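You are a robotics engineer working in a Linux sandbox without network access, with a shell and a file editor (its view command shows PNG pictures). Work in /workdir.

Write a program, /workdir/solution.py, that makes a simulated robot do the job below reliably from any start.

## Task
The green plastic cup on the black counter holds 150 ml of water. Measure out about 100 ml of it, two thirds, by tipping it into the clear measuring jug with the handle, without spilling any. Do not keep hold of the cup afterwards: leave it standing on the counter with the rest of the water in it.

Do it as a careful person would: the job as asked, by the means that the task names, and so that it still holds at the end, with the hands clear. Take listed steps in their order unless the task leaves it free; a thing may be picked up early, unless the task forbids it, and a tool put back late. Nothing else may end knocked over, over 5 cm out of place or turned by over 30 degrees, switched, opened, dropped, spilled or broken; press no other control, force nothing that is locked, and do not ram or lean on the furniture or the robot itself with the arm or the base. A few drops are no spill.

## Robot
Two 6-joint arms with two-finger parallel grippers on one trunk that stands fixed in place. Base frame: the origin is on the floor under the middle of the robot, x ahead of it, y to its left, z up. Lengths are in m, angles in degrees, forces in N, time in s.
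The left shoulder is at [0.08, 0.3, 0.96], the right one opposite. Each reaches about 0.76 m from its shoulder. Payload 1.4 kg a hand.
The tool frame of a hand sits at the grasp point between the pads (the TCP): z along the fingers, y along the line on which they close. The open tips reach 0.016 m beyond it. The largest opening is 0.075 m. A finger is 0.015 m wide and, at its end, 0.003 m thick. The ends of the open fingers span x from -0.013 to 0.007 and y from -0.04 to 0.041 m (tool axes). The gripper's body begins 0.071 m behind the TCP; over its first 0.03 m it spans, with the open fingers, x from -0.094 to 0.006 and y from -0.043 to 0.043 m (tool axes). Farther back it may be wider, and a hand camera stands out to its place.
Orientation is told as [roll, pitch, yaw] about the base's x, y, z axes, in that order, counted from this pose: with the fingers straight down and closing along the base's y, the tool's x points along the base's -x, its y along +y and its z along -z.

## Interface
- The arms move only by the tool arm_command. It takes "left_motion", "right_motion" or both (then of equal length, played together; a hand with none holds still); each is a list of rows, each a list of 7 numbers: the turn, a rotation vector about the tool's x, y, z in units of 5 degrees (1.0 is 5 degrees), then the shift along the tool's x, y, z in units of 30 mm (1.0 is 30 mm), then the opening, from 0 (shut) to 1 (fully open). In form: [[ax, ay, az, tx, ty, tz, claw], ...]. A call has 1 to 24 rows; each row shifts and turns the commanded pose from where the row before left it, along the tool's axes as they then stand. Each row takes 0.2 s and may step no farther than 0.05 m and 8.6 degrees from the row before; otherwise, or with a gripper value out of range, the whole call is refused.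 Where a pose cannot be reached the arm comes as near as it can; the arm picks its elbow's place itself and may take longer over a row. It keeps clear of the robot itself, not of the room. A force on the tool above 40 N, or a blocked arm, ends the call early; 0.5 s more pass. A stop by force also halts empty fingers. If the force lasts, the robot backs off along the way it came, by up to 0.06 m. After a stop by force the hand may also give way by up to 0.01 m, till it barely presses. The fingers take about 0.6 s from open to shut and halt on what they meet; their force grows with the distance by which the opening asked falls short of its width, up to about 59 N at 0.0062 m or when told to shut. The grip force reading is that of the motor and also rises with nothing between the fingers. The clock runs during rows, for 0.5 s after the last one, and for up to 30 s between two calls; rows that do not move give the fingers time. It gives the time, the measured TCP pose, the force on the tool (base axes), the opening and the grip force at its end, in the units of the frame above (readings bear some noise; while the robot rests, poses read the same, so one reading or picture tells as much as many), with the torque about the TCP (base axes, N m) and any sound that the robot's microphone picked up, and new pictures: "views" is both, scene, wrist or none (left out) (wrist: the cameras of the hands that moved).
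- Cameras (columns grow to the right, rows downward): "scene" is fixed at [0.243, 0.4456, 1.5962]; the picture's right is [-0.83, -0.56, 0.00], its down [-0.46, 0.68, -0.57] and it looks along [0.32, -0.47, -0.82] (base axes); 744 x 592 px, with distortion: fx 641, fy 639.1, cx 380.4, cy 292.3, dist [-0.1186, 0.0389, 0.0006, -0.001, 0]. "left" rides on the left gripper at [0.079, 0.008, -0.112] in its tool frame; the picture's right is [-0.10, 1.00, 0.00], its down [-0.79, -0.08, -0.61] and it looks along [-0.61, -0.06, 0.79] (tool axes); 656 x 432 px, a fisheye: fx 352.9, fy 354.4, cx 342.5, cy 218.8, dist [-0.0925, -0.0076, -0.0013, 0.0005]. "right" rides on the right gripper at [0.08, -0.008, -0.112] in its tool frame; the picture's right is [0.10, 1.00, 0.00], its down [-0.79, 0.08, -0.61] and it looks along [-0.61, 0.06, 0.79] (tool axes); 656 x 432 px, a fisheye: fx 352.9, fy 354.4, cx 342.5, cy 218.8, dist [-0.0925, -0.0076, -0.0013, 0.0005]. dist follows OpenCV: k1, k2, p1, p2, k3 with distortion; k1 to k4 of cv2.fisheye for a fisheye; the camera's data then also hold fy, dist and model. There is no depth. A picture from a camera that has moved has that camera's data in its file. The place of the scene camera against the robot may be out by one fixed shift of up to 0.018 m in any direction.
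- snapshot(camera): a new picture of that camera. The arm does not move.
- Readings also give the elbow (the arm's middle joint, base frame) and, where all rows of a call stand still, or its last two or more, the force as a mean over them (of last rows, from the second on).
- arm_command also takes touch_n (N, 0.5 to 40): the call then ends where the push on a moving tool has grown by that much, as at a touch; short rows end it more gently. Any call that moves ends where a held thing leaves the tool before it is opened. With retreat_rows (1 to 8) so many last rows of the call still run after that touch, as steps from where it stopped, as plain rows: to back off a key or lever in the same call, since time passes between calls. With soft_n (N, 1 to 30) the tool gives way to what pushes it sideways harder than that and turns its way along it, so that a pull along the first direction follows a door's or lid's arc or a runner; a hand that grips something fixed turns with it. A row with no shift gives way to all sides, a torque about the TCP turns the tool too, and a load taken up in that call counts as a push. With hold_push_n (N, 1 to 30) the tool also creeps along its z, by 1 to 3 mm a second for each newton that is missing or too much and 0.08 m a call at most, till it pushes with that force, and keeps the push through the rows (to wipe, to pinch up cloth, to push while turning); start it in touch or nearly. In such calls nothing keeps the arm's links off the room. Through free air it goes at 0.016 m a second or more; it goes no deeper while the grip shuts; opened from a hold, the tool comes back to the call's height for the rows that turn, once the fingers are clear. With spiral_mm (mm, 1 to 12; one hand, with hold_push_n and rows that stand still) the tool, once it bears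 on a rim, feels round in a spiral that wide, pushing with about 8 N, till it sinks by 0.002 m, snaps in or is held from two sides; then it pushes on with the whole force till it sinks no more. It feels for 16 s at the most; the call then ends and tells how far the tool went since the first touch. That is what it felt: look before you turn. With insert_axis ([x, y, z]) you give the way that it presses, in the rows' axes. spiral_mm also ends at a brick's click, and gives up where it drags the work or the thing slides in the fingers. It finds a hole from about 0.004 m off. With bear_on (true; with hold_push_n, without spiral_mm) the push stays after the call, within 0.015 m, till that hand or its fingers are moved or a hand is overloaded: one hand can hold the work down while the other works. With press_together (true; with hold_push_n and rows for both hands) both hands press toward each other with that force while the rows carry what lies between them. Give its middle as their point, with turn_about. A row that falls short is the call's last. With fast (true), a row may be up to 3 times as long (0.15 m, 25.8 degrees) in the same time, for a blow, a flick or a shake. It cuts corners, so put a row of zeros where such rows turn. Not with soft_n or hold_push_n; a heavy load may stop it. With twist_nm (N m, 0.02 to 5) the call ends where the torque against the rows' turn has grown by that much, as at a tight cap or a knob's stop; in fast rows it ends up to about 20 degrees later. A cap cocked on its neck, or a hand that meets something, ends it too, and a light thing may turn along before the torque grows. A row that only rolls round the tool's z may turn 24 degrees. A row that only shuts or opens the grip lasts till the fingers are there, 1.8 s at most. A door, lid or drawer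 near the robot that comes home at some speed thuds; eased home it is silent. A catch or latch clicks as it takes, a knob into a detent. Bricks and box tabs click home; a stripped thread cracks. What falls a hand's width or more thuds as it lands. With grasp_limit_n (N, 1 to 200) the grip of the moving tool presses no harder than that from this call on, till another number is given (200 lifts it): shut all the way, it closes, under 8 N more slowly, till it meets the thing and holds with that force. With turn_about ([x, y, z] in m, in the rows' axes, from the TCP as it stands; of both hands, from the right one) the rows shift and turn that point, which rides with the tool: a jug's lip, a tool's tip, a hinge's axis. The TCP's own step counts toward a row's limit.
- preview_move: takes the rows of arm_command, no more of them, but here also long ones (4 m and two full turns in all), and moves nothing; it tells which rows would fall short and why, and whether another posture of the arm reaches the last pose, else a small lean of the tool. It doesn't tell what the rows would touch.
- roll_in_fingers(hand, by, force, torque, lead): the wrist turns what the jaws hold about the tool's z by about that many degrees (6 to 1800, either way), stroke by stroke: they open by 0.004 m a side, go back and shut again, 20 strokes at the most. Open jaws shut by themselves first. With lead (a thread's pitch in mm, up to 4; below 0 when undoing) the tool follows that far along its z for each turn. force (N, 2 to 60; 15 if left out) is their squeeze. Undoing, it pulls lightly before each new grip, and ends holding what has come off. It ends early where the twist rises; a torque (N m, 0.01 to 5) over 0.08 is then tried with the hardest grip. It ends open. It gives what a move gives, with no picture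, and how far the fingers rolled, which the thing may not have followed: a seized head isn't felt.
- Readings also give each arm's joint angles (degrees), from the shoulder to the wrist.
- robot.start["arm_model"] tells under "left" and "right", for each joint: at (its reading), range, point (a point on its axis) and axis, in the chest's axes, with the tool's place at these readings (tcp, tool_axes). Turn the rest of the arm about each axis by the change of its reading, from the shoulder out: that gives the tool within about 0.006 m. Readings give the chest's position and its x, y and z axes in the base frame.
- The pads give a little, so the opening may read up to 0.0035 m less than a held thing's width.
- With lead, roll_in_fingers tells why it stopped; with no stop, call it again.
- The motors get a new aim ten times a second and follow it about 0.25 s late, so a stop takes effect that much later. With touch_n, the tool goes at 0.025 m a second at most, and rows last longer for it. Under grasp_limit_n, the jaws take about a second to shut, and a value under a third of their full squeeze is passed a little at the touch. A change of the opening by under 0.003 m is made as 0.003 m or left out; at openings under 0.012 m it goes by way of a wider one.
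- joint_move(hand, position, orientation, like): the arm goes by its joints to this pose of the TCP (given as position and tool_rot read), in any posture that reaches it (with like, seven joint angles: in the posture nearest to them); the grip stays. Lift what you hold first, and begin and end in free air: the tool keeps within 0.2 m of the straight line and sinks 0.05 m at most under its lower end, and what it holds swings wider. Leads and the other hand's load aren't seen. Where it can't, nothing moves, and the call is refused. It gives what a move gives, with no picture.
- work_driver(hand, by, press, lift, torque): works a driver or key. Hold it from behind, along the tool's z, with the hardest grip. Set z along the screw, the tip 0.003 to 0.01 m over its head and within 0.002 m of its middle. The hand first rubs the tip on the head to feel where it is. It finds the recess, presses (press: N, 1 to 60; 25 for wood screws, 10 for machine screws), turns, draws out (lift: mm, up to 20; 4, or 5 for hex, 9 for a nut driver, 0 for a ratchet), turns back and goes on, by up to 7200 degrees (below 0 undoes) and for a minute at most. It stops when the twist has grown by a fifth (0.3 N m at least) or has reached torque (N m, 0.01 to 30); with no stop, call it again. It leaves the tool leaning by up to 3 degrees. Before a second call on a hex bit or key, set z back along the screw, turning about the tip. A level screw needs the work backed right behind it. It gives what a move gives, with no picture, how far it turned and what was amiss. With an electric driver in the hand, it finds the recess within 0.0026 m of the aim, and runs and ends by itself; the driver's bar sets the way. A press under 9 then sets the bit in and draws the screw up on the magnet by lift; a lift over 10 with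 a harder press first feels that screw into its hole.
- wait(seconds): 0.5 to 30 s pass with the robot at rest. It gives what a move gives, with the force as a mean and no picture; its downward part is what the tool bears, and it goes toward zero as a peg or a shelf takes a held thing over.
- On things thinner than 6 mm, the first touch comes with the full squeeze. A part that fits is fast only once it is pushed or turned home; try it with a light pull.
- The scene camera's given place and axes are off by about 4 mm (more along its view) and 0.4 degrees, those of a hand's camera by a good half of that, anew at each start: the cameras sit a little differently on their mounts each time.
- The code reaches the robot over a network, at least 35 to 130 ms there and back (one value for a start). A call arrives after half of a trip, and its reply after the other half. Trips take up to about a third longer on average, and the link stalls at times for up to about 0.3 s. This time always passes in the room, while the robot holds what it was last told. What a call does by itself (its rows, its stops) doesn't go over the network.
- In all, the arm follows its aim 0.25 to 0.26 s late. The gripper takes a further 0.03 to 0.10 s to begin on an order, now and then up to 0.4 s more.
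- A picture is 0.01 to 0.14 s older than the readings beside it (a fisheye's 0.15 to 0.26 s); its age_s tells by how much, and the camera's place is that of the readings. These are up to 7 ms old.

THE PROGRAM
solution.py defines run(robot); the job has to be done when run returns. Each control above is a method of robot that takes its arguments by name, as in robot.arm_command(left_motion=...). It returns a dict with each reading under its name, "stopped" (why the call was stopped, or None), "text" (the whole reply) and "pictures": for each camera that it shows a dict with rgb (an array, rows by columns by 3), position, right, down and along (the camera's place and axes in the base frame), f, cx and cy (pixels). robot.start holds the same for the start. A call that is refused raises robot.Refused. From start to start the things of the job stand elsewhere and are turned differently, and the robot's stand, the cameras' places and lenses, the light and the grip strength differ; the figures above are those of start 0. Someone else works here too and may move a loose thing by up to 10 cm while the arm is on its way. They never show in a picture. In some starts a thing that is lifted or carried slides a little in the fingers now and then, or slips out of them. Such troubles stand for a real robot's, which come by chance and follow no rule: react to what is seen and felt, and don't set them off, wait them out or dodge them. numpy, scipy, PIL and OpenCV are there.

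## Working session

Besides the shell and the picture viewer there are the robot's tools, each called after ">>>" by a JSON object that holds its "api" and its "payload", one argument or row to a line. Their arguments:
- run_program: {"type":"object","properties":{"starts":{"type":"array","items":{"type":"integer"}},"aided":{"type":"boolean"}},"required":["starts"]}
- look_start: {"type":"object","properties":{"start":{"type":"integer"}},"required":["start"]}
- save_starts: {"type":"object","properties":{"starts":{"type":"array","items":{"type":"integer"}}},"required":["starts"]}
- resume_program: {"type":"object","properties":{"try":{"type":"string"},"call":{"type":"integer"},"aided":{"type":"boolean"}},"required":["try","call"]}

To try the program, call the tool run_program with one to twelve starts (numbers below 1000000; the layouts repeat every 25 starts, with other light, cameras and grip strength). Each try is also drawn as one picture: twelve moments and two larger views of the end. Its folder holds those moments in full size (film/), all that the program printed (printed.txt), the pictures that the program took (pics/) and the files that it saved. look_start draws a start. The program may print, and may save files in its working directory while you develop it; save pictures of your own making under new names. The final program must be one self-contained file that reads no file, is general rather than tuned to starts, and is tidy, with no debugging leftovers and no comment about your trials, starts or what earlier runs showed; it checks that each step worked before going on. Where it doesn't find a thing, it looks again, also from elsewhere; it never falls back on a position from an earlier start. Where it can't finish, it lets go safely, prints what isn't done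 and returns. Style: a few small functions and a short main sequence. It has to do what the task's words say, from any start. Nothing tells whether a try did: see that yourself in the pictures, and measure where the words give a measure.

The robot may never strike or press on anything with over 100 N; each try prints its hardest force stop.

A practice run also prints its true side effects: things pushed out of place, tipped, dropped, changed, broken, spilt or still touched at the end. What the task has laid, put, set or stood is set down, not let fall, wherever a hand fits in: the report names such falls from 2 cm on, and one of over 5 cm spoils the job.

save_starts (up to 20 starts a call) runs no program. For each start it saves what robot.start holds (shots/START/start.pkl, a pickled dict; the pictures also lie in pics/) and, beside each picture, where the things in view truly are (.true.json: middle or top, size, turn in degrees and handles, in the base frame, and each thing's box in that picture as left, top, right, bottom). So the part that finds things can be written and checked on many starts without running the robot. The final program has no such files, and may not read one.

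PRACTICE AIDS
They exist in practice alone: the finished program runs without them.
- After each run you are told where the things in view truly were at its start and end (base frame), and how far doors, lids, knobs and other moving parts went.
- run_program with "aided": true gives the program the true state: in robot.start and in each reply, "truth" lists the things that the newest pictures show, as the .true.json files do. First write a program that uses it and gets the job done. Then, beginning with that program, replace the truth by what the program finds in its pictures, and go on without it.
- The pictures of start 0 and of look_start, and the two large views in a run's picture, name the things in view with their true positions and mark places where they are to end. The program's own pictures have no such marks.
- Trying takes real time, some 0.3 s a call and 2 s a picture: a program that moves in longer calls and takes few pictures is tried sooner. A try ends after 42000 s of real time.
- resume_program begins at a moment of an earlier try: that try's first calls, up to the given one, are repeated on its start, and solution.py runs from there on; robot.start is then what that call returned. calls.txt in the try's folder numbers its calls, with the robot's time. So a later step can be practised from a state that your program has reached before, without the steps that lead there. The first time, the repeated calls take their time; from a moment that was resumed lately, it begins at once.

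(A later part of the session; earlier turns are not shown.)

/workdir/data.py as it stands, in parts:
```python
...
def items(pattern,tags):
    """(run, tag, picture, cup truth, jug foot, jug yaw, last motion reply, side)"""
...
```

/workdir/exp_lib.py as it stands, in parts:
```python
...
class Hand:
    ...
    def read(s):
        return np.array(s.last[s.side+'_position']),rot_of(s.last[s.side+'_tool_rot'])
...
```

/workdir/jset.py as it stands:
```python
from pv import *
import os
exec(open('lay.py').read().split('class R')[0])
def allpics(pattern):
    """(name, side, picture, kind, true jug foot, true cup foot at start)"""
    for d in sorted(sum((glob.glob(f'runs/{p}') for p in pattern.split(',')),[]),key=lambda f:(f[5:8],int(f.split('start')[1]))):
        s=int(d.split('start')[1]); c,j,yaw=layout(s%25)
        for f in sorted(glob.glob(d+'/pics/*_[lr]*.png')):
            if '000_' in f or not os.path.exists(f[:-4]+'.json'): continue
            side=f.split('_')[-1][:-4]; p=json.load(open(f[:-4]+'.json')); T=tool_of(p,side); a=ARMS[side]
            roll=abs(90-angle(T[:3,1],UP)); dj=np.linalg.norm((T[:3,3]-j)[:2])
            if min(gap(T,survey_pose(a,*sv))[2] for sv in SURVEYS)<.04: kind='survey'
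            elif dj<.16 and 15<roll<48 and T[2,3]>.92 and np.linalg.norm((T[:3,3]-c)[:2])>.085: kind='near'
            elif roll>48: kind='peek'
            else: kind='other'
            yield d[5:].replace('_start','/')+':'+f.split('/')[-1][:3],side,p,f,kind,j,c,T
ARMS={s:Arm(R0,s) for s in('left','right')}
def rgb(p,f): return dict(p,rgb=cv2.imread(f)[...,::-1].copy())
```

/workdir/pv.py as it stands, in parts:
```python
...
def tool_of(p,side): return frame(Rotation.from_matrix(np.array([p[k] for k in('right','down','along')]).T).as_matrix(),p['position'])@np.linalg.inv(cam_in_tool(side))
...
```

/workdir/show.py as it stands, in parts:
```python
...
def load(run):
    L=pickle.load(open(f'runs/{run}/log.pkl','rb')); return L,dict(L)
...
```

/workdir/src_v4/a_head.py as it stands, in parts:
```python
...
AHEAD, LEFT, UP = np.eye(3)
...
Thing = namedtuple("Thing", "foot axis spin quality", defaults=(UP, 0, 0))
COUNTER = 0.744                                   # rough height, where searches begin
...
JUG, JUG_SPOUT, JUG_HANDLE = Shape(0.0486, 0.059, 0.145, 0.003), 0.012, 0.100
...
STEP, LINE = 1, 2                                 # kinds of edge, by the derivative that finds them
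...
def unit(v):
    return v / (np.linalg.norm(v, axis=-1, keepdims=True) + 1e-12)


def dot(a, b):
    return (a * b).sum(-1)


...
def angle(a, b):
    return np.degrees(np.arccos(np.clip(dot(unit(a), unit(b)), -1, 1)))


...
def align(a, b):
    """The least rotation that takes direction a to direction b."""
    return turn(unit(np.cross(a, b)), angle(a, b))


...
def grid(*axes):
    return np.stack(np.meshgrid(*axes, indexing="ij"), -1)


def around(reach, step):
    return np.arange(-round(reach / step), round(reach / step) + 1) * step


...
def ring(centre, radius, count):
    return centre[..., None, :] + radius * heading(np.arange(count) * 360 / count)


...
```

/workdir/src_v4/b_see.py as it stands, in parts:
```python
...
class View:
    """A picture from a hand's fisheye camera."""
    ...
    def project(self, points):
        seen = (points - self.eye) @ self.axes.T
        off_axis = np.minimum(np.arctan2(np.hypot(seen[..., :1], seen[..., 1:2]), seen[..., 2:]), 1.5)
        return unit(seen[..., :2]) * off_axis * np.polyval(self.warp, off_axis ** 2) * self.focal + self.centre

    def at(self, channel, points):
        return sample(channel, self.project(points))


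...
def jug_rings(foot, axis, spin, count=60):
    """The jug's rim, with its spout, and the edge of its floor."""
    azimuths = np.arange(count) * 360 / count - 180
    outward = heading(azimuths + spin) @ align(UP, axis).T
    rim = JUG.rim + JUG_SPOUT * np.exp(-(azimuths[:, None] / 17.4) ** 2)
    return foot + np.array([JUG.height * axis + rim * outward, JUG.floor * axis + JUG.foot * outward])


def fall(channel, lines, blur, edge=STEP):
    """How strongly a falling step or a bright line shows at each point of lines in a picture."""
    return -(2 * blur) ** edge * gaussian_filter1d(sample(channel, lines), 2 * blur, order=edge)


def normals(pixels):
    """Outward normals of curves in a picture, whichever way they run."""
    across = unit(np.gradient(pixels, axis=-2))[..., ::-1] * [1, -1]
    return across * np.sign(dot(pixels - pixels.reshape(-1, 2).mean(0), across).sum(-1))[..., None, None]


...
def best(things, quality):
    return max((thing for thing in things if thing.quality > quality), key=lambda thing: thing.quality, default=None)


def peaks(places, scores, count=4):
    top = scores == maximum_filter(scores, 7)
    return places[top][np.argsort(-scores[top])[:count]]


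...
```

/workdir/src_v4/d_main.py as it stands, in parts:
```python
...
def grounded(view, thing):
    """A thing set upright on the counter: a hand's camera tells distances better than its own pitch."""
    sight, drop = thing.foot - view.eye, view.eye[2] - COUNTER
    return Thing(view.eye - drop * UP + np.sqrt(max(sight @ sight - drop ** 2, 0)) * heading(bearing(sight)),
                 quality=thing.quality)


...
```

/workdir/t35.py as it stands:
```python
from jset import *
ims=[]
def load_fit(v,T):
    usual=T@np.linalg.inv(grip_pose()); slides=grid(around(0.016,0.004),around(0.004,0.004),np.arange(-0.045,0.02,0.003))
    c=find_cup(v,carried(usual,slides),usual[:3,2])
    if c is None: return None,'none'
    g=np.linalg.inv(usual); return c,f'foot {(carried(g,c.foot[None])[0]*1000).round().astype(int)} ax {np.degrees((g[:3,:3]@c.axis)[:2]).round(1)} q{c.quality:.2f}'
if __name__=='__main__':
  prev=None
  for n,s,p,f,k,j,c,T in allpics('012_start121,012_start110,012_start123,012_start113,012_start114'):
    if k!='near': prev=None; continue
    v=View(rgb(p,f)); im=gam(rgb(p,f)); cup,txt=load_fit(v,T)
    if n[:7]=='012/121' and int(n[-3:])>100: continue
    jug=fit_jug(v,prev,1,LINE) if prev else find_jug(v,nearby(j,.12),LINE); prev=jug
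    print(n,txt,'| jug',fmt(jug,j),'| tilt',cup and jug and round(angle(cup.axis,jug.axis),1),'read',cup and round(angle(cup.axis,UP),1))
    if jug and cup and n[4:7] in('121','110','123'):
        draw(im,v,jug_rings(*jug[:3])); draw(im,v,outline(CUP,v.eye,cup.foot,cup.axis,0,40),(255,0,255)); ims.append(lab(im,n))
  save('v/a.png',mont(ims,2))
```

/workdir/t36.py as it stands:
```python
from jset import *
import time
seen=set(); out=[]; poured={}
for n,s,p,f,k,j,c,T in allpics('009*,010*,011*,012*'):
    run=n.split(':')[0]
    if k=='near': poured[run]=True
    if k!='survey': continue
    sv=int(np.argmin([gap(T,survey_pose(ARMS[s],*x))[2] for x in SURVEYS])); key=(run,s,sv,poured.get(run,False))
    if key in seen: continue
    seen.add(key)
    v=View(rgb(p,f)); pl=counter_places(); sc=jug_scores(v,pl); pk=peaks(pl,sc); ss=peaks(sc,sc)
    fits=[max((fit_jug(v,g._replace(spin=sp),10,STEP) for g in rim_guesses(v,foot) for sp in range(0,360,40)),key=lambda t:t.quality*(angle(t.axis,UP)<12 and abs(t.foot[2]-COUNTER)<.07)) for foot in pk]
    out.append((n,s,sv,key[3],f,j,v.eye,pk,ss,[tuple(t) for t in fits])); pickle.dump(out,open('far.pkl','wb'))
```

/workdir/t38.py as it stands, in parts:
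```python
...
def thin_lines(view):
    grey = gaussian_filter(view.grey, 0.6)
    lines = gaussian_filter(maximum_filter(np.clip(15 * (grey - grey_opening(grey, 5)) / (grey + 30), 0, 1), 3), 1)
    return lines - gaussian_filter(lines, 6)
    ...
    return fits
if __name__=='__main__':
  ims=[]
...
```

View /workdir/v/a.png

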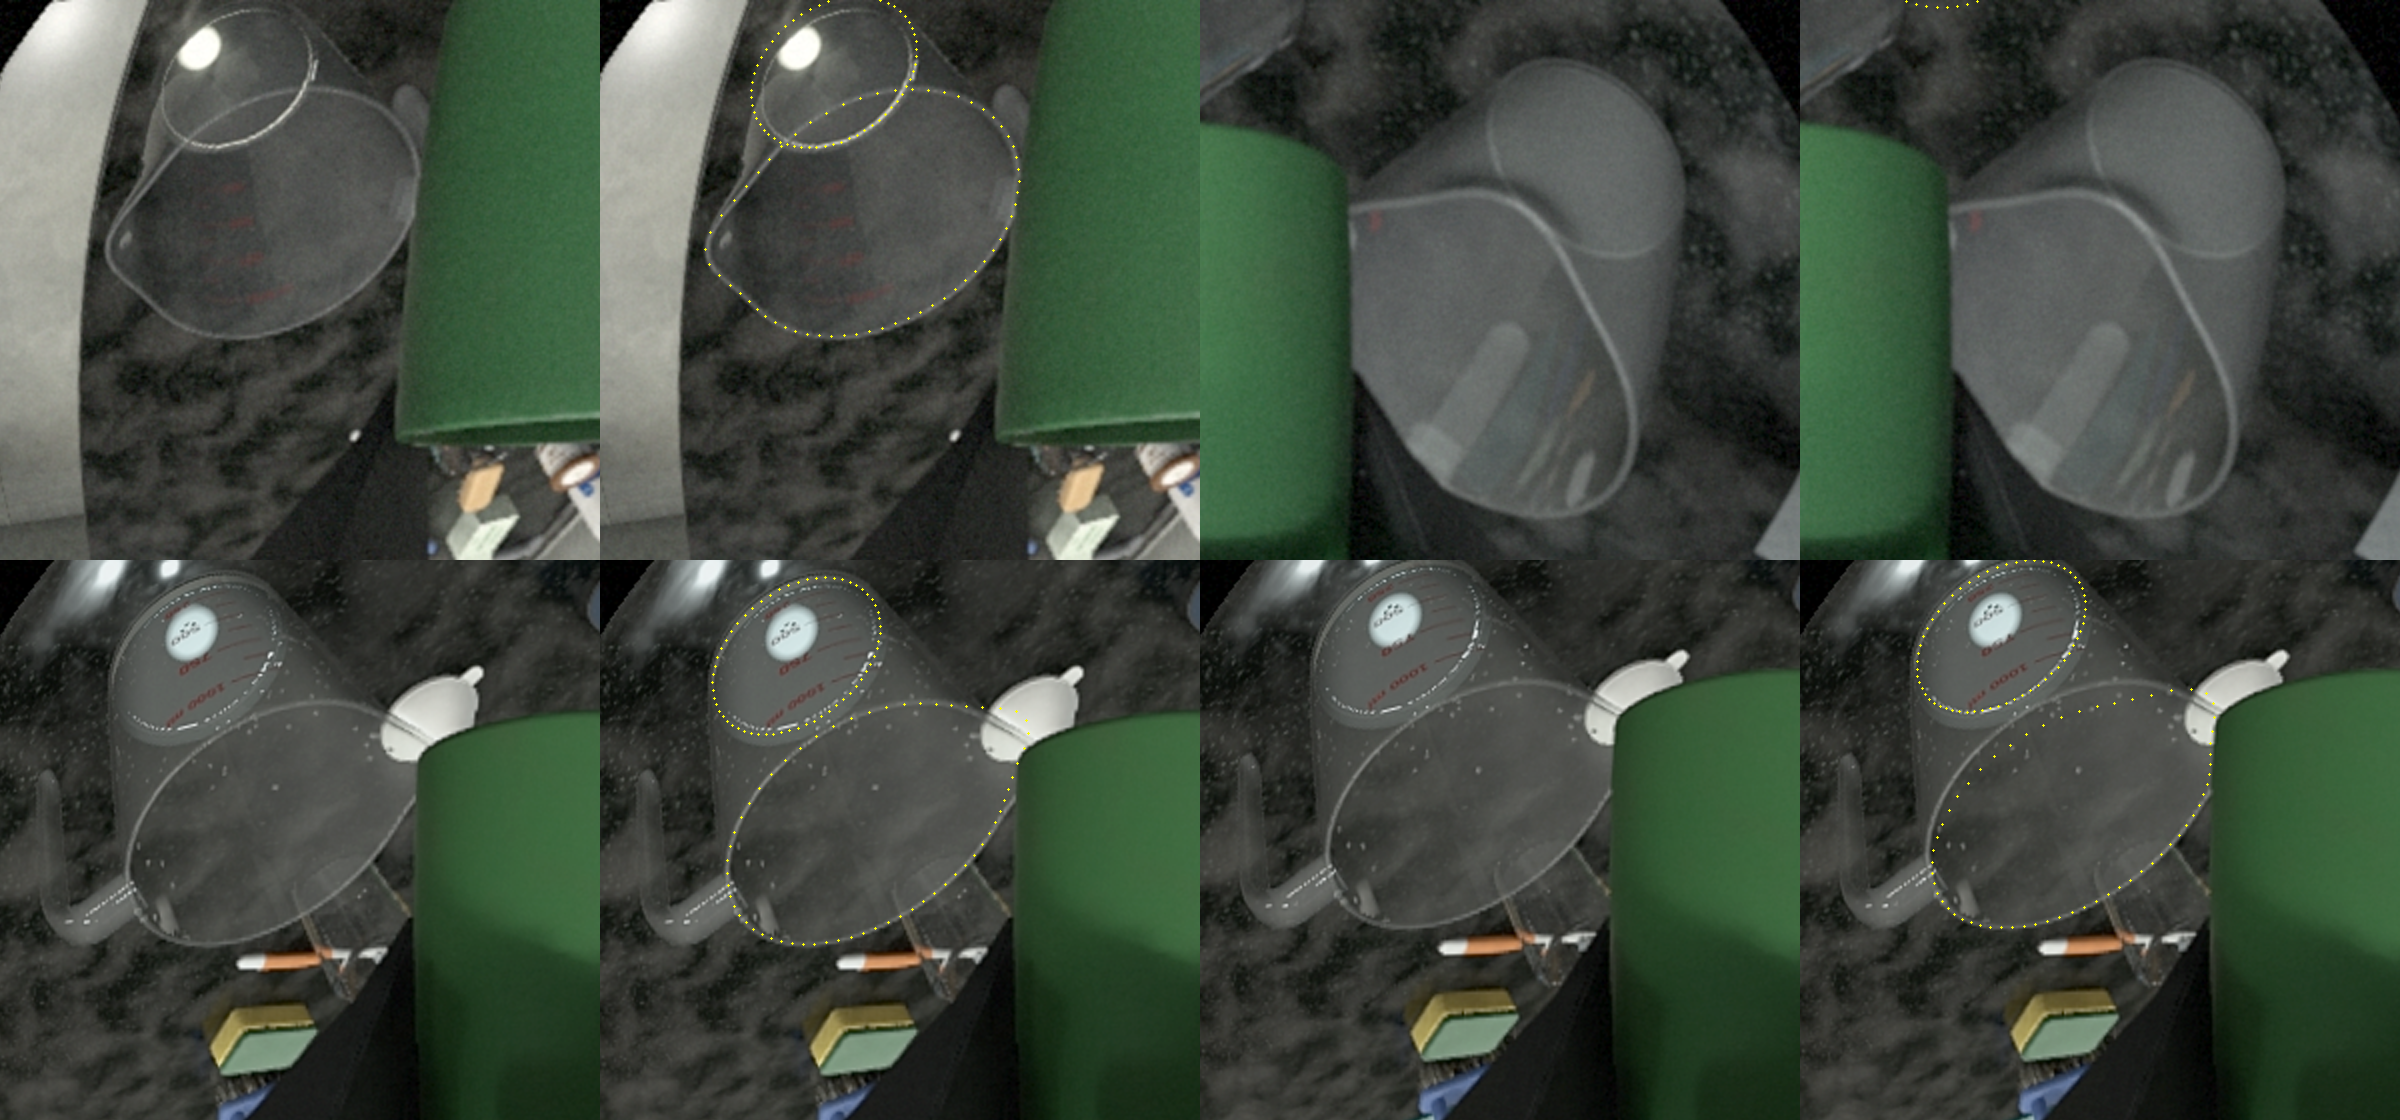

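```bash
cd /workdir && cat > t39.py <<'E'
from t38 import *
from t35 import load_fit
def fit7(view,guess,lean,free,reaches=(6,4,3,2,2),wf=1.):
    sideways=align(UP,guess.axis)[:,:2]*np.radians(lean)
    def pose(x): return guess.foot+.02*x[:3],unit(guess.axis+sideways@x[3:5]),guess.spin+20*x[5]
    def curves(x):
        c=jug_rings(*pose(x)); m=c[1].mean(0); c[1]=m+(c[1]-m)*(1+(free*x[6]-.001*(free>0))/JUG.foot); return c
    edges=lambda l:np.array([fall(view.grey,l[0],1,LINE),fall(view.grey,l[1],1,LINE)])
    def snap(x,reach):
        pixels=view.project(curves(x)); outward,steps=normals(pixels),around(reach+16,.5)
        strength=edges(pixels[...,None,:]+steps[:,None]*outward[...,None,:])*(abs(steps)<=reach)
        w=np.clip(strength/(strength.max(-1,keepdims=True)+1e-9)-.8,0,.2); w*=abs(steps-steps[strength.argmax(-1),None])<1.2
        return pixels+(dot(w,steps)/(w.sum(-1)+1e-9))[...,None]*outward,outward,np.clip((strength.max(-1)-1)/3,0,1)
    def misses(x,found,outward,seen): return np.r_[(seen*dot(view.project(curves(x))-found,outward)).ravel(),2*x]
    x=np.zeros(7)
    for reach in reaches: x=least_squares(misses,x,args=snap(x,reach),loss='cauchy',f_scale=max(.5,reach/4),max_nfev=15).x
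    found,outward,seen=snap(x,6); ok=(seen>0)&(abs(misses(x,found,outward,1)[:-7])<1).reshape(seen.shape)
    return Thing(*pose(x),ok.mean()),ok.mean(1),JUG.foot+free*x[6]-.001*(free>0)
def guesses(view,foot):
    lines=thin_lines(view); tops=foot+grid(around(.12,.003),around(.12,.003),JUG.height+around(.032,.008)); axes=unit(grid(around(.12,.01),around(.12,.01),[1.])).reshape(-1,3)
    for top in peaks(tops,view.at(lines,ring(tops,JUG.rim,32)).mean(-1),3):
        axis=axes[view.at(lines,ring(top-(JUG.height-JUG.floor)*axes,JUG.foot-.001,32)).mean(-1).argmax()]
        for spin in range(0,360,40): yield Thing(top-JUG.height*axis,axis,spin)
if __name__=='__main__':
  E=[]; prev=None
  def stream():
    for run,t,p,c,jf,yaw,last,side in items('010*,011*',('sight','pour','line_up')): yield run,t,p,c and c.get('tilt'),jf,tool_of(p,side)
    for n,s,p,f,k,j,c,T in allpics('012_start121,012_start110,012_start114,012_start123,012_start113'):
        if k=='near': yield n,'sight' if T[2,3]>.987 else 'line_up',rgb(p,f),None,j,T
  for run,t,p,tilt,jf,T in stream():
    v=View(p)
    if t=='sight' and abs(90-angle(T[:3,1],UP))<15: continue
    cup,txt=load_fit(v,T); res=[]
    if t=='sight': G=list(guesses(v,jf))
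    for k,free in enumerate((0,.004)):
        res.append(max((fit7(v,g,10,free) for g in G),key=lambda r:r[0].quality) if t=='sight' else fit7(v,prev[k][0],1,free))
    prev=res; est=[cup and angle(cup.axis,r[0].axis) for r in res]
    print(run,t[:5],tilt,*[f"| {np.degrees(r[0].axis[:2]).round(1)} {r[1].round(2)} r{r[2]*1000:.1f} {e or 0:.1f}" for r,e in zip(res,est)],flush=True)
    if tilt and cup: E.append([t=='sight',est[0]-tilt,est[1]-tilt])
  E=np.array(E)
  for k in(1,0): print(k,E[E[:,0]==k,1:].mean(0).round(2),E[E[:,0]==k,1:].std(0).round(2))
E
OMP_NUM_THREADS=1 timeout 575 python t39.py
```

```text
010/0 sight 34 | [ 3.8 -1.6] [0.82 0.55] r48.6 33.0 | [ 3.7 -1.4] [0.82 0.58] r47.9 33.1
010/0 sight 37 | [ 3.8 -1.7] [0.87 0.75] r48.6 36.6 | [ 3.7 -1.7] [0.87 0.77] r48.5 36.6
010/0 pour 44 | [ 3.7 -1.9] [0.5  0.85] r48.6 43.9 | [ 3.7 -1.8] [0.53 0.82] r48.7 43.9
010/2 sight 37 | [1.  2.1] [0.93 0.72] r48.6 36.2 | [1. 2.] [0.93 0.73] r48.5 36.2
010/2 pour 44 | [0.5 2.1] [0.72 0.8 ] r48.6 43.7 | [0.5 2.1] [0.72 0.78] r48.6 43.7
010/3 sight 40 | [ 0.5 -0. ] [0.82 0.6 ] r48.6 40.4 | [ 0.4 -0. ] [0.82 0.6 ] r48.4 40.4
010/3 pour 45 | [0.3 0.3] [0.48 0.75] r48.6 45.2 | [0.3 0.3] [0.5  0.77] r48.7 45.2
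010/5 sight 41 | [-2.7 -3. ] [0.95 0.63] r48.6 39.9 | [-2.7 -2.9] [0.93 0.63] r48.8 39.9
010/5 pour 46 | [-2.7 -3.7] [0.43 0.72] r48.6 44.8 | [-2.7 -3.7] [0.43 0.72] r48.6 44.8
010/8 sight 34 | [-3.3 -1.3] [0.87 0.75] r48.6 33.5 | [-3.3 -1.3] [0.88 0.75] r48.5 33.5
010/8 pour 44 | [-3.  -0.6] [0.57 0.82] r48.6 43.5 | [-3.1 -0.5] [0.2  0.78] r48.8 43.6
010/11 sight 45 | [ 0.6 -3.1] [0.98 0.85] r48.6 44.2 | [ 0.6 -3.1] [0.98 0.85] r48.8 44.2
010/11 pour 47 | [ 0.9 -3.2] [0.53 0.93] r48.6 46.3 | [ 0.9 -3.2] [0.53 0.9 ] r48.7 46.3
010/12 sight 36 | [4.3 1.1] [0.93 0.63] r48.6 36.0 | [4.2 1.2] [0.95 0.52] r47.6 36.1
010/12 pour 44 | [4.4 0.7] [0.43 0.83] r48.6 44.2 | [4.4 0.7] [0.45 0.8 ] r48.6 44.2
010/15 sight 41 | [-2.7 -2.7] [0.93 0.78] r48.6 40.4 | [-2.7 -2.7] [0.93 0.82] r48.7 40.4
010/15 pour 46 | [-2.4 -3.3] [0.5  0.88] r48.6 45.8 | [-2.4 -3.3] [0.5  0.88] r48.7 45.8
011/1 sight 37 | [-1.6  1.8] [0.97 0.67] r48.6 36.7 | [-1.7  1.9] [0.98 0.65] r48.7 36.8
011/1 line_ 45 | [-1.6  2.5] [0.72 0.78] r48.6 45.0 | [-1.6  2.5] [0.7  0.75] r48.4 45.0
011/4 sight 41 | [-0.1 -1.6] [0.95 0.83] r48.6 41.1 | [-0.1 -1.6] [0.95 0.83] r48.7 41.1
011/4 line_ 44 | [ 0.1 -2.1] [0.7  0.93] r48.6 43.9 | [-0.1 -2.4] [0.28 0.8 ] r49.0 44.1
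011/6 sight 37 | [-2.6  1.2] [0.87 0.78] r48.6 37.3 | [-2.6  1.2] [0.87 0.78] r48.7 37.3
011/6 line_ 44 | [-2.5  1. ] [0.48 0.9 ] r48.6 44.4 | [-2.5  1. ] [0.5  0.87] r48.7 44.3
011/6 sight 36 | [-3.3  0.2] [0.83 0.65] r48.6 36.5 | [-3.3  0.3] [0.85 0.65] r48.3 36.4
011/6 line_ 43 | [-3.2  0.2] [0.48 0.6 ] r48.6 44.0 | [-3.2  0.2] [0.5  0.67] r48.2 43.9
011/7 sight 39 | [-0.7 -0.6] [0.92 0.72] r48.6 38.2 | [-0.7 -0.6] [0.92 0.72] r48.7 38.2
011/7 line_ 45 | [-0.7 -1.2] [0.48 0.88] r48.6 44.5 | [-0.7 -0.9] [0.45 0.88] r48.9 44.2
011/9 sight 33 | [ 0.9 -2.9] [0.98 0.62] r48.6 33.1 | [ 0.8 -2.8] [0.98 0.67] r48.2 33.2
011/9 line_ 43 | [ 1.3 -3.1] [0.53 0.72] r48.6 43.8 | [ 1.3 -3.1] [0.53 0.7 ] r48.6 43.8
011/9 sight 33 | [ 0.7 -2.4] [0.95 0.35] r48.6 33.4 | [ 0.7 -2.2] [0.95 0.55] r47.0 33.6
011/9 line_ 43 | [ 1.2 -2.5] [0.53 0.27] r48.6 44.1 | [ 0.9 -2.3] [0.57 0.47] r46.7 44.2
011/18 sight 41 | [-2.7 -2.7] [0.92 0.72] r48.6 41.1 | [-2.7 -2.7] [0.92 0.7 ] r48.8 41.1
011/18 line_ 45 | [-2.4 -3.2] [0.55 0.87] r48.6 44.7 | [-2.4 -3.2] [0.53 0.87] r48.7 44.7
011/18 line_ 42 | [-2.4 -2.6] [0.73 0.72] r48.6 41.9 | [-2.4 -2.6] [0.73 0.72] r48.6 41.9
011/24 sight 42 | [-0.8 -3.5] [0.92 0.7 ] r48.6 40.9 | [-0.7 -3.4] [0.92 0.73] r48.8 40.9
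011/24 line_ 45 | [-0.5 -4.1] [0.65 0.7 ] r48.6 44.8 | [-0.4 -4.1] [0.65 0.68] r48.7 44.8
011/34 sight 33 | [ 1.2 -2.9] [0.98 0.65] r48.6 32.7 | [ 1.3 -3. ] [0.98 0.62] r48.1 32.7
011/34 line_ 44 | [ 1.5 -3.2] [0.57 0.77] r48.6 44.5 | [ 1.5 -3.2] [0.58 0.78] r48.6 44.5
012/110:029 sight None | [-0.3 -1.2] [0.92 0.37] r48.6 33.6 | [-1.2 -0.1] [0.93 0.75] r44.1 34.6
012/110:038 sight None | [-0.5 -1.3] [0.9 0.4] r48.6 0.0 | [-1.3 -0.1] [0.97 0.73] r44.1 0.0
012/110:047 sight None | [-0.3 -1. ] [0.92 0.42] r48.6 0.0 | [-1.1  0.1] [1.   0.78] r44.0 0.0
012/110:093 sight None | [-0.6 -0.7] [0.98 0.75] r48.6 36.9 | [-0.6 -0.7] [0.98 0.75] r48.7 36.9
012/110:096 line_ None | [-0.4 -0.3] [0.6  0.82] r48.6 45.1 | [-0.4 -0.3] [0.58 0.82] r48.5 45.1
012/113:029 sight None | [-1.9  1.6] [0.93 0.77] r48.6 37.1 | [-1.9  1.6] [0.93 0.77] r48.5 37.1
012/113:032 line_ None | [-1.9  1.7] [0.53 0.68] r48.6 41.1 | [-1.9  1.7] [0.52 0.67] r48.3 41.1
012/113:034 line_ None | [-1.6  2. ] [0.47 0.67] r48.6 43.8 | [-1.6  2. ] [0.47 0.68] r48.5 43.8
012/114:029 sight None | [1.  2.8] [0.87 0.35] r48.6 37.4 | [-0.4  3.4] [0.85 0.92] r44.2 37.8
012/114:038 sight None | [0.6 2.8] [0.8 0.4] r48.6 40.3 | [-0.7  3.4] [0.8  0.75] r44.2 40.8
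012/114:047 sight None | [0.7 2.8] [0.85 0.4 ] r48.6 40.6 | [-0.6  3.5] [0.87 0.78] r44.2 41.2
012/114:097 sight None | [0.6 2.9] [0.82 0.73] r48.6 0.0 | [0.6 2.9] [0.82 0.75] r48.2 0.0
012/114:099 line_ None | [0.6 3.1] [0.48 0.77] r48.6 43.7 | [0.6 3.1] [0.48 0.77] r48.5 43.8
012/121:080 sight None | [-1.6  1.9] [0.83 0.75] r48.6 36.6 | [-1.7  1.9] [0.8  0.73] r48.3 36.6
012/121:083 line_ None | [-1.7  2.6] [0.42 0.77] r48.6 44.9 | [-1.6  2.4] [0.52 0.77] r48.5 44.8
012/121:139 sight None | [-2.1  3.1] [0.73 0.38] r48.6 39.4 | [-2.   2.7] [0.85 0.53] r46.7 39.0
012/121:149 sight None | [-2.3  2.8] [0.5  0.53] r48.6 40.2 | [-2.1  2.7] [0.48 0.65] r47.4 40.1
012/121:159 sight None | [-2.2  2.9] [0.67 0.48] r48.6 40.7 | [-2.1  2.6] [0.67 0.6 ] r47.1 40.5
012/121:210 sight None | [-1.1 -1. ] [0.58 0.63] r48.6 34.5 | [-2.8  2.9] [0.67 0.72] r44.6 38.4
012/121:219 sight None | [-2.2  2.9] [0.6 0.5] r48.6 40.4 | [-2.1  2.7] [0.57 0.65] r47.2 40.2
012/121:228 sight None | [-2.1  2.8] [0.65 0.47] r48.6 39.7 | [-2.   2.4] [0.65 0.65] r46.8 39.4
012/121:278 sight None | [-2.   3.1] [0.8  0.35] r48.6 39.4 | [-2.   2.5] [0.8  0.52] r46.6 38.8
012/121:287 sight None | [-2.2  2.7] [0.57 0.52] r48.6 39.3 | [-2.2  2.4] [0.58 0.63] r47.0 39.0
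012/121:296 sight None | [-2.1  2.5] [0.5  0.52] r48.6 39.5 | [-2.1  2.3] [0.62 0.67] r46.8 39.3
012/123:029 sight None | [ 1. -3.] [0.88 0.42] r48.6 31.8 | [ 0.6 -2.8] [0.87 0.5 ] r47.5 32.1
012/123:032 line_ None | [ 0.8 -3.3] [0.53 0.82] r48.6 43.0 | [ 0.7 -3.4] [0.53 0.8 ] r48.5 43.0
1 [-0.31 -0.28] [0.51 0.52]
0 [-0. -0.] [0.56 0.58]
```

```bash
cd /workdir && pgrep -f t36.py; cat o36.txt; cat > t40.py <<'E'
from jset import *
exec(open('src/d_main.py').read())
O=pickle.load(open('far.pkl','rb')); print(len(O))
class V: pass
top=0; res=[]; E=[]
for n,s,sv,wet,f,j,eye,pk,ss,fits in O:
    v=V(); v.eye=eye; fits=[Thing(*t) for t in fits]
    d=np.linalg.norm((pk-j)[:,:2],axis=1); b=best([t for t in fits if angle(t.axis,UP)<12 and abs(t.foot[2]-COUNTER)<.07],.55)
    e=b and np.linalg.norm(grounded(v,b).foot-j)
    lat=abs(np.cross(unit((j-eye)*[1,1,0]),pk-j)[:,2])
    ok=(d<.09)&(lat<.03); res.append((ok[0],ok.any(),b is not None and e<.05,b is not None and e>=.05))
    if ok[0]: E.append([d[0],np.linalg.norm(grounded(v,fits[0]).foot-j),ss[0]])
    if not ok[0] or b is None or e>=.05: print(n,s[0],sv,'wet' if wet else 'dry','d',(d*100).round().astype(int),'score',ss.round(2),'q',np.round([t.quality for t in fits],2),'e',e and round(e,3),'e0 %.3f'%np.linalg.norm(grounded(v,fits[0]).foot-j))
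print(np.mean(res,0)); print(np.percentile(E,[5,50,90,100],axis=0).round(3))
E
python t40.py
```

```text
4608
73
009/4:004 l 0 dry d [ 5 15 58 13] score [0.22 0.09 0.07 0.06] q [0.54 0.28 0.27 0.34] e None e0 0.012
009/18:004 l 0 dry d [ 3 28 45 40] score [0.22 0.07 0.07 0.06] q [0.4  0.29 0.26 0.19] e None e0 0.029
009/22:003 r 0 dry d [ 5 32 53 21] score [ 0.18  0.03  0.03 -0.  ] q [0.33 0.57 0.3  0.32] e 0.309 e0 0.068
010/0:065 l 0 wet d [ 5 62 18 14] score [0.23 0.1  0.05 0.05] q [0.54 0.35 0.47 0.31] e None e0 0.019
010/2:055 r 0 wet d [ 2  5 37 23] score [0.31 0.16 0.06 0.05] q [0.55 0.29 0.39 0.19] e None e0 0.023
010/3:055 r 0 wet d [50  8 51  9] score [0.11 0.07 0.06 0.06] q [0.42 0.31 0.27 0.35] e None e0 0.528
010/8:054 r 0 wet d [ 3 27 31 17] score [0.28 0.11 0.08 0.08] q [0.51 0.19 0.4  0.36] e None e0 0.049
010/12:055 r 0 wet d [17 17 14 55] score [0.09 0.08 0.07 0.06] q [0.25 0.26 0.28 0.4 ] e None e0 0.113
010/15:002 r 0 dry d [ 6 12 23 29] score [0.31 0.16 0.09 0.05] q [0.54 0.42 0.33 0.18] e None e0 0.007
010/15:055 r 0 wet d [ 4 22 33 26] score [0.28 0.08 0.06 0.05] q [0.53 0.37 0.32 0.22] e None e0 0.011
011/6:059 r 0 wet d [ 2 30 16 34] score [0.3  0.1  0.09 0.08] q [0.52 0.32 0.28 0.38] e None e0 0.008
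[0.95890411 0.97260274 0.84931507 0.01369863]
[[0.006 0.004 0.197]
 [0.031 0.014 0.265]
 [0.055 0.022 0.306]
 [0.066 0.049 0.326]]
```

```bash
cd /workdir && ls && cat mk.py && cat src/a_head.py src/b_see.py
```

```text
ana.py
data.py
dev_log.py
dev_wrap.py
exp1.py
exp2.py
exp3.py
exp4.py
exp5.py
exp6.py
exp7.py
exp_lib.py
far.pkl
jset.py
kin.py
lay.py
mk.py
mont.py
o1.txt
o17.txt
o2.txt
o36.txt
pics
pv.py
runs
shots
show.py
sol_012.py
solution.py
src
src_v1
src_v2
src_v3
src_v4
start0
t1.py
t10.py
t11.py
t12.py
t13.py
t14.py
t15.py
t16.py
t17.py
t18.py
t19.py
t2.py
t20.py
t21.py
t22.py
t23.py
t24.py
t25.py
t26.py
t27.py
t28.py
t29.py
t3.py
t30.py
t31.py
t32.py
t33.py
t34.py
t35.py
t36.py
t37.py
t38.py
t39.py
t4.py
t40.py
t5.py
t6.py
t7.py
t8.py
t9.py
v
vis.py
import sys,pickle
def keys(starts,vals):
    K={}
    for s,v in zip(starts,vals):
        st=pickle.load(open(f'shots/{s}/start.pkl','rb')); K[round(st['left_position'][0]*1e4)+round(st['right_position'][1]*1e4)*7]=v
    assert len(K)==len(starts); return K
def build(*extra,tail=''):
    open('solution.py','w').write(''.join(open(f).read() for f in ('src/a_head.py','src/b_see.py','src/c_move.py','src/d_main.py',*extra))+tail)
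if __name__=='__main__': build(*sys.argv[1:])
"""Measure out 100 ml of the water in the green cup into the measuring jug.

The hands' cameras find the cup and the jug and gauge the water. One hand takes the cup
from the side; its camera sets the cup's lip over the jug and tells the cup's true tilt,
which decides how much runs out. The pour is brisk, as a trickle would run down the cup.
Lengths are in m, angles in degrees, volumes in ml; poses are 4 x 4 matrices.
"""
from collections import namedtuple
from contextlib import suppress

import numpy as np
from scipy.ndimage import gaussian_filter, gaussian_filter1d, map_coordinates, maximum_filter
from scipy.optimize import least_squares
from scipy.spatial.transform import Rotation

AHEAD, LEFT, UP = np.eye(3)
FINGERS_DOWN = np.diag([-1.0, 1.0, -1.0])

Shape = namedtuple("Shape", "foot rim height floor")      # two outer radii and two heights
Thing = namedtuple("Thing", "foot axis spin quality", defaults=(UP, 0, 0))

COUNTER = 0.744                                   # rough height, where searches begin
CUP, CUP_WALL = Shape(0.029, 0.037, 0.100, 0.004), 0.002
JUG, JUG_SPOUT, JUG_HANDLE = Shape(0.0486, 0.059, 0.145, 0.003), 0.012, 0.100
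STATED, WANTED, LEEWAY = 150, 100, 12

SHOULDER, UPPER_ARM, FOREARM, WRIST_LINK = 0.02, 0.264, 0.2523, 0.074
CROOK = np.radians(13.75)                         # the elbow's reading with the arm stretched
WRIST = np.array([-0.044, 0, -0.1663])            # in the tool's axes, as are the next two
CAMERA = np.array([0.08, 0, -0.112])
HAND = np.array([[x, side * y, z, radius] for side in (-1, 1) for x, y, z, radius in (
    (0, 0.038, 0.005, 0.012), (-0.03, 0.04, -0.04, 0.022), (-0.015, 0.055, -0.08, 0.022),
    (-0.075, 0.055, -0.08, 0.022), (0.08, 0.008, -0.112, 0.022), (-0.044, 0, -0.15, 0.05))])

GRIP_PITCH, GRIP_HEIGHT, GRIP_FORCE = 30, 0.048, 20
STANDOFF, LIFT = 0.12, 0.19
SURVEYS = (12, 62), (26, 52), (0, 70)             # the hands' swing and pitch when they look round

# The cup's lip past the jug's middle and away from the hand, and its heel above the jug's rim.
LEVEL_PLACE, SIGHT_PLACE, POUR_PLACE = (-0.075, 0.008, 0.05), (-0.035, 0.008, 0.06), (0.005, 0.008, 0.015)
SIGHT_MARGIN, READY_MARGIN = 13, 7                # short of the tilt at which the water reaches the lip
OVERSHOOT = 5.5                                   # a brisk pour lags behind the tilt by this much
STEP, LINE = 1, 2                                 # kinds of edge, by the derivative that finds them


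class Trouble(Exception):
    """A step did not work out."""


# ---------------------------------------------------------------- geometry

def unit(v):
    return v / (np.linalg.norm(v, axis=-1, keepdims=True) + 1e-12)


def dot(a, b):
    return (a * b).sum(-1)


def heading(azimuth):
    a = np.radians(azimuth)
    return np.stack([np.cos(a), np.sin(a), 0 * a], -1)


def bearing(v):
    return np.degrees(np.arctan2(v[..., 1], v[..., 0]))


def angle(a, b):
    return np.degrees(np.arccos(np.clip(dot(unit(a), unit(b)), -1, 1)))


def turn(axis, degrees):
    spin = np.multiply.outer(degrees, axis)
    return Rotation.from_rotvec(spin.reshape(-1, 3), degrees=True).as_matrix().reshape(spin.shape + (3,))


def align(a, b):
    """The least rotation that takes direction a to direction b."""
    return turn(unit(np.cross(a, b)), angle(a, b))


def frame(rot, place):
    pose = np.zeros(np.broadcast_shapes(np.shape(rot)[:-2], np.shape(place)[:-1]) + (4, 4))
    pose[..., :3, :3], pose[..., :3, 3], pose[..., 3, 3] = rot, place, 1
    return pose


def shifted(pose, by):
    return frame(pose[..., :3, :3], pose[..., :3, 3] + by)


def carried(pose, points):
    """Points given in a pose's axes, in the base frame."""
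    return points @ np.swapaxes(pose[..., :3, :3], -1, -2) + pose[..., None, :3, 3]


def grid(*axes):
    return np.stack(np.meshgrid(*axes, indexing="ij"), -1)


def around(reach, step):
    return np.arange(-round(reach / step), round(reach / step) + 1) * step


def nearby(foot, reach):
    return foot + grid(around(reach, 0.008), around(reach, 0.008), around(min(reach, 0.024), 0.008))


def counter_places():
    return grid(np.arange(0.36, 0.86, 0.007), np.arange(-0.46, 0.46, 0.007), [COUNTER])


def ring(centre, radius, count):
    return centre[..., None, :] + radius * heading(np.arange(count) * 360 / count)


def standing(thing, azimuth):
    """A thing's axes: z up through it, x toward an azimuth."""
    return frame(align(UP, thing.axis) @ turn(UP, azimuth), thing.foot)


# ---------------------------------------------------------------- seeing

class View:
    """A picture from a hand's fisheye camera."""

    def __init__(self, picture):
        self.eye = np.array(picture["position"], float)
        self.axes = Rotation.from_matrix([picture[k] for k in ("right", "down", "along")]).as_matrix()
        self.focal = np.array([picture["f"], picture["fy"]])
        self.centre = np.array([picture["cx"], picture["cy"]])
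        self.warp = [*picture["dist"][::-1], 1]
        rgb = gaussian_filter(picture["rgb"].astype(np.float32), (0.6, 0.6, 0))
        lit = rgb[(rgb.min(2) > 25) & (rgb.max(2) < 230)]
        rgb /= np.median(lit / lit[:, 1:2], 0)                   # the room is mostly grey
        self.colours, self.grey = np.moveaxis(rgb, 2, 0), rgb.mean(2)
        self.tint = np.clip((rgb[..., 1] - rgb[..., ::2].max(2)) / (self.grey + 8), 0, 0.4) / 0.4

    def project(self, points):
        seen = (points - self.eye) @ self.axes.T
        off_axis = np.minimum(np.arctan2(np.hypot(seen[..., :1], seen[..., 1:2]), seen[..., 2:]), 1.5)
        return unit(seen[..., :2]) * off_axis * np.polyval(self.warp, off_axis ** 2) * self.focal + self.centre

    def at(self, channel, points):
        return sample(channel, self.project(points))


def sample(channel, pixels):
    return map_coordinates(channel, [pixels[..., 1], pixels[..., 0]], order=1, mode="nearest")


def outline(shape, eye, foot, axis, grow=0.0, count=24):
    """A vessel's silhouette as seen from eye, in four pieces: side, foot, side, rim."""
    sight = eye - foot
    above = (sight @ axis)[..., None]
    near = sight - above * axis
    flare = (shape.rim - shape.foot) / shape.height
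    edge = np.arccos(np.clip((shape.foot + flare * above) / np.linalg.norm(near, axis=-1, keepdims=True), -1, 1))
    t = (np.arange(count) + 0.5) / count
    front, back = edge * (1 - 2 * t), edge + 2 * (np.pi - edge) * t
    arcs = np.stack([-edge + 0 * t, np.where(above > 0, -front, -back),
                     edge + 0 * t, np.where(above > shape.height, back, front)], -2)[..., None]
    rise = np.array([1 - t, 0 * t, t, 1 + 0 * t])[..., None]
    near = unit(near)[..., None, None, :]
    outward = np.cos(arcs) * near + np.sin(arcs) * np.cross(axis, near)
    return (foot[..., None, None, :] + (rise * (shape.height + 2 * grow) - grow) * axis
            + (shape.foot + grow + flare * shape.height * rise) * outward)


def jug_rings(foot, axis, spin, count=60):
    """The jug's rim, with its spout, and the edge of its floor."""
    azimuths = np.arange(count) * 360 / count - 180
    outward = heading(azimuths + spin) @ align(UP, axis).T
    rim = JUG.rim + JUG_SPOUT * np.exp(-(azimuths[:, None] / 17.4) ** 2)
    return foot + np.array([JUG.height * axis + rim * outward, JUG.floor * axis + JUG.foot * outward])


def fall(channel, lines, blur, edge=STEP):
    """How strongly a falling step or a bright line shows at each point of lines in a picture."""
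    return -(2 * blur) ** edge * gaussian_filter1d(sample(channel, lines), 2 * blur, order=edge)


def normals(pixels):
    """Outward normals of curves in a picture, whichever way they run."""
    across = unit(np.gradient(pixels, axis=-2))[..., ::-1] * [1, -1]
    return across * np.sign(dot(pixels - pixels.reshape(-1, 2).mean(0), across).sum(-1))[..., None, None]


def fit(view, curves, edges, guess, reaches, lean):
    """Fits a thing's curves to the edges in a picture; its axis may be about lean degrees off the guess.
    Edges are sought within each of the reaches in turn. Its quality is the share of the curves that lies on them."""
    sideways = align(UP, guess.axis)[:, :2] * np.radians(lean)

    def pose(x):
        return guess.foot + 0.02 * x[:3], unit(guess.axis + sideways @ x[3:5]), guess.spin + 20 * x[5]

    def snap(x, reach):
        pixels = view.project(curves(*pose(x)))
        outward, steps = normals(pixels), around(reach + 16, 0.5)
        strength = edges(pixels[..., None, :] + steps[:, None] * outward[..., None, :]) * (abs(steps) <= reach)
        weights = np.clip(strength / (strength.max(-1, keepdims=True) + 1e-9) - 0.8, 0, 0.2)
        weights *= abs(steps - steps[strength.argmax(-1), None]) < 1.2
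        offsets = dot(weights, steps) / (weights.sum(-1) + 1e-9)
        return pixels + offsets[..., None] * outward, outward, np.clip((strength.max(-1) - 1) / 3, 0, 1)

    def misses(x, found, outward, seen):
        return np.r_[(seen * dot(view.project(curves(*pose(x))) - found, outward)).ravel(), 2 * x]

    x = np.zeros(6)
    for reach in reaches:
        x = least_squares(misses, x, args=snap(x, reach), loss="cauchy", f_scale=max(0.5, reach / 4), max_nfev=15).x
    found, outward, seen = snap(x, 6)
    return Thing(*pose(x), np.mean((seen > 0) & (abs(misses(x, found, outward, 1)[:-6]) < 1).reshape(seen.shape)))


def fit_cup(view, guess, lean):
    def edges(lines):
        """Sharp changes of colour near where the green ends; a sheen greys the cup's last millimetres."""
        sharp = np.linalg.norm([fall(colour, lines, 1) for colour in view.colours], axis=0)
        return sharp * np.clip(fall(view.tint, lines, size / 4), 0, 0.15) * 3

    size = 0.01 * view.focal[0] / np.linalg.norm(guess.foot + CUP.height / 2 * guess.axis - view.eye)
    return fit(view, lambda foot, axis, _: outline(CUP, view.eye, foot, axis), edges, guess,
               (size + 2, size / 2 + 2, size / 4 + 2, 3, 2), lean)


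def fit_jug(view, guess, lean, floor_edge):
    def edges(lines):
        """The rim shows as a line; the floor's edge does so only up close, and as a step from afar."""
        return np.array([fall(view.grey, lines[0], 1, LINE), fall(view.grey, lines[1], 1, floor_edge)])

    return fit(view, jug_rings, edges, guess, (6, 4, 3, 2, 2), lean)


def best(things, quality):
    return max((thing for thing in things if thing.quality > quality), key=lambda thing: thing.quality, default=None)


def peaks(places, scores, count=4):
    top = scores == maximum_filter(scores, 7)
    return places[top][np.argsort(-scores[top])[:count]]


def find_cup(view, places, axis=UP):
    """The cup in a picture, looked for with its foot at these places; None if it does not show."""
    inner, outer = (view.at(view.tint, outline(CUP, view.eye, places, axis, grow, 8)) for grow in (-0.005, 0.007))
    fits = (fit_cup(view, Thing(foot, axis), 4) for foot in peaks(places, (inner - outer).mean((-1, -2))))
    return best((cup for cup in fits if angle(cup.axis, axis) < 15), 0.33)


def jug_scores(view, places):
    """How much each place looks like the jug's foot: an even, pale disc in a pale body."""
    def contrast(curves, most):
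        inner, outer = (view.at(view.grey, curves(grow)) for grow in (-0.007, 0.007))
        return np.clip((inner - outer) / (outer + 20), -most, most).mean(-1)

    disc = contrast(lambda grow: ring(places, JUG.foot + grow, 24), 0.15)
    body = contrast(lambda grow: outline(JUG, view.eye, places, UP, grow, 10)[..., :3, :, :], 0.25)
    floor = view.at(view.grey, np.concatenate([ring(places, radius, 12) for radius in (0.012, 0.025, 0.038)], -2))
    return disc + body.min(-1) - floor.std(-1) / (floor.mean(-1) + 20)


def rim_guesses(view, foot):
    """The two likeliest ways for the jug's rim to lie above a foot."""
    nudges = grid(around(0.021, 0.0015), around(0.021, 0.0015), [JUG.height]).reshape(-1, 3)
    guesses = []
    for base in foot + around(0.08, 0.02)[:, None] * (view.eye - foot):
        rim = view.project(ring(base + nudges, JUG.rim, 40))
        outward = 2 * normals(rim[0])
        beside = (sample(view.grey, rim - outward) + sample(view.grey, rim + outward)) / 2
        shine = np.clip(sample(view.grey, rim) - beside, -5, 5).mean(1)
        guesses.append(Thing(base, unit(nudges[shine.argmax()]), 0, shine.max()))
    return sorted(guesses, key=lambda guess: guess.quality)[-2:]


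def find_jug(view, places, floor_edge=STEP):
    """The jug in a picture, looked for with its foot at these places; None if it does not show."""
    fits = (fit_jug(view, guess._replace(spin=spin), 10, floor_edge) for foot in peaks(places, jug_scores(view, places))
            for guess in rim_guesses(view, foot) for spin in range(0, 360, 40))
    return best((jug for jug in fits if angle(jug.axis, UP) < 12 and abs(jug.foot[2] - COUNTER) < 0.07), 0.55)


def inner_radius(height):
    return CUP.foot - CUP_WALL + (CUP.rim - CUP.foot) * height / CUP.height


def volume_below(level, tilt=0.0):
    """What the tilted cup holds below a level, counted upward from the middle of its foot."""
    heights = np.linspace(CUP.floor, CUP.height, 400)
    radii, t = inner_radius(heights), np.radians(max(tilt, 0.5))
    chord = np.clip((heights * np.cos(t) - level) / np.sin(t) / radii, -1, 1)
    areas = radii ** 2 * (np.arccos(chord) - chord * np.sqrt(1 - chord ** 2))
    return 1e6 * areas.mean() * (CUP.height - CUP.floor)


def tilt_holding(water):
    """The steepest tilt at which the cup holds this much."""
    tilts = np.arange(90.0, 0, -1)
    lips = turn(LEFT, tilts) @ [inner_radius(CUP.height), 0, CUP.height]
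    return np.interp(water, [volume_below(lip[2], tilt) for lip, tilt in zip(lips, tilts)], tilts)


def gauge(view, cup):
    """The water in the standing cup, from where its grey surface meets the green wall; None if that does not show."""
    levels = np.arange(CUP.floor, CUP.height - 0.015, 0.00025)
    rot = align(UP, cup.axis)
    eye = (view.eye - cup.foot) @ rot
    wall = inner_radius(levels)[:, None, None] * heading(bearing(-eye) + around(50, 2)) + levels[:, None, None] * UP
    mouth = wall + (eye - wall) * (CUP.height - wall[..., 2:]) / (eye[2] - wall[..., 2:])
    shown = np.linalg.norm(mouth[..., :2], axis=-1) < CUP.rim - 0.005
    rise = gaussian_filter1d(view.at(view.tint, cup.foot + wall @ rot.T), 6, axis=0, order=1)
    steps = (rise * shown).sum(1) / np.maximum(shown.sum(1), 15)
    return volume_below(levels[steps.argmax()]) if steps.max() > 0.01 else None
```

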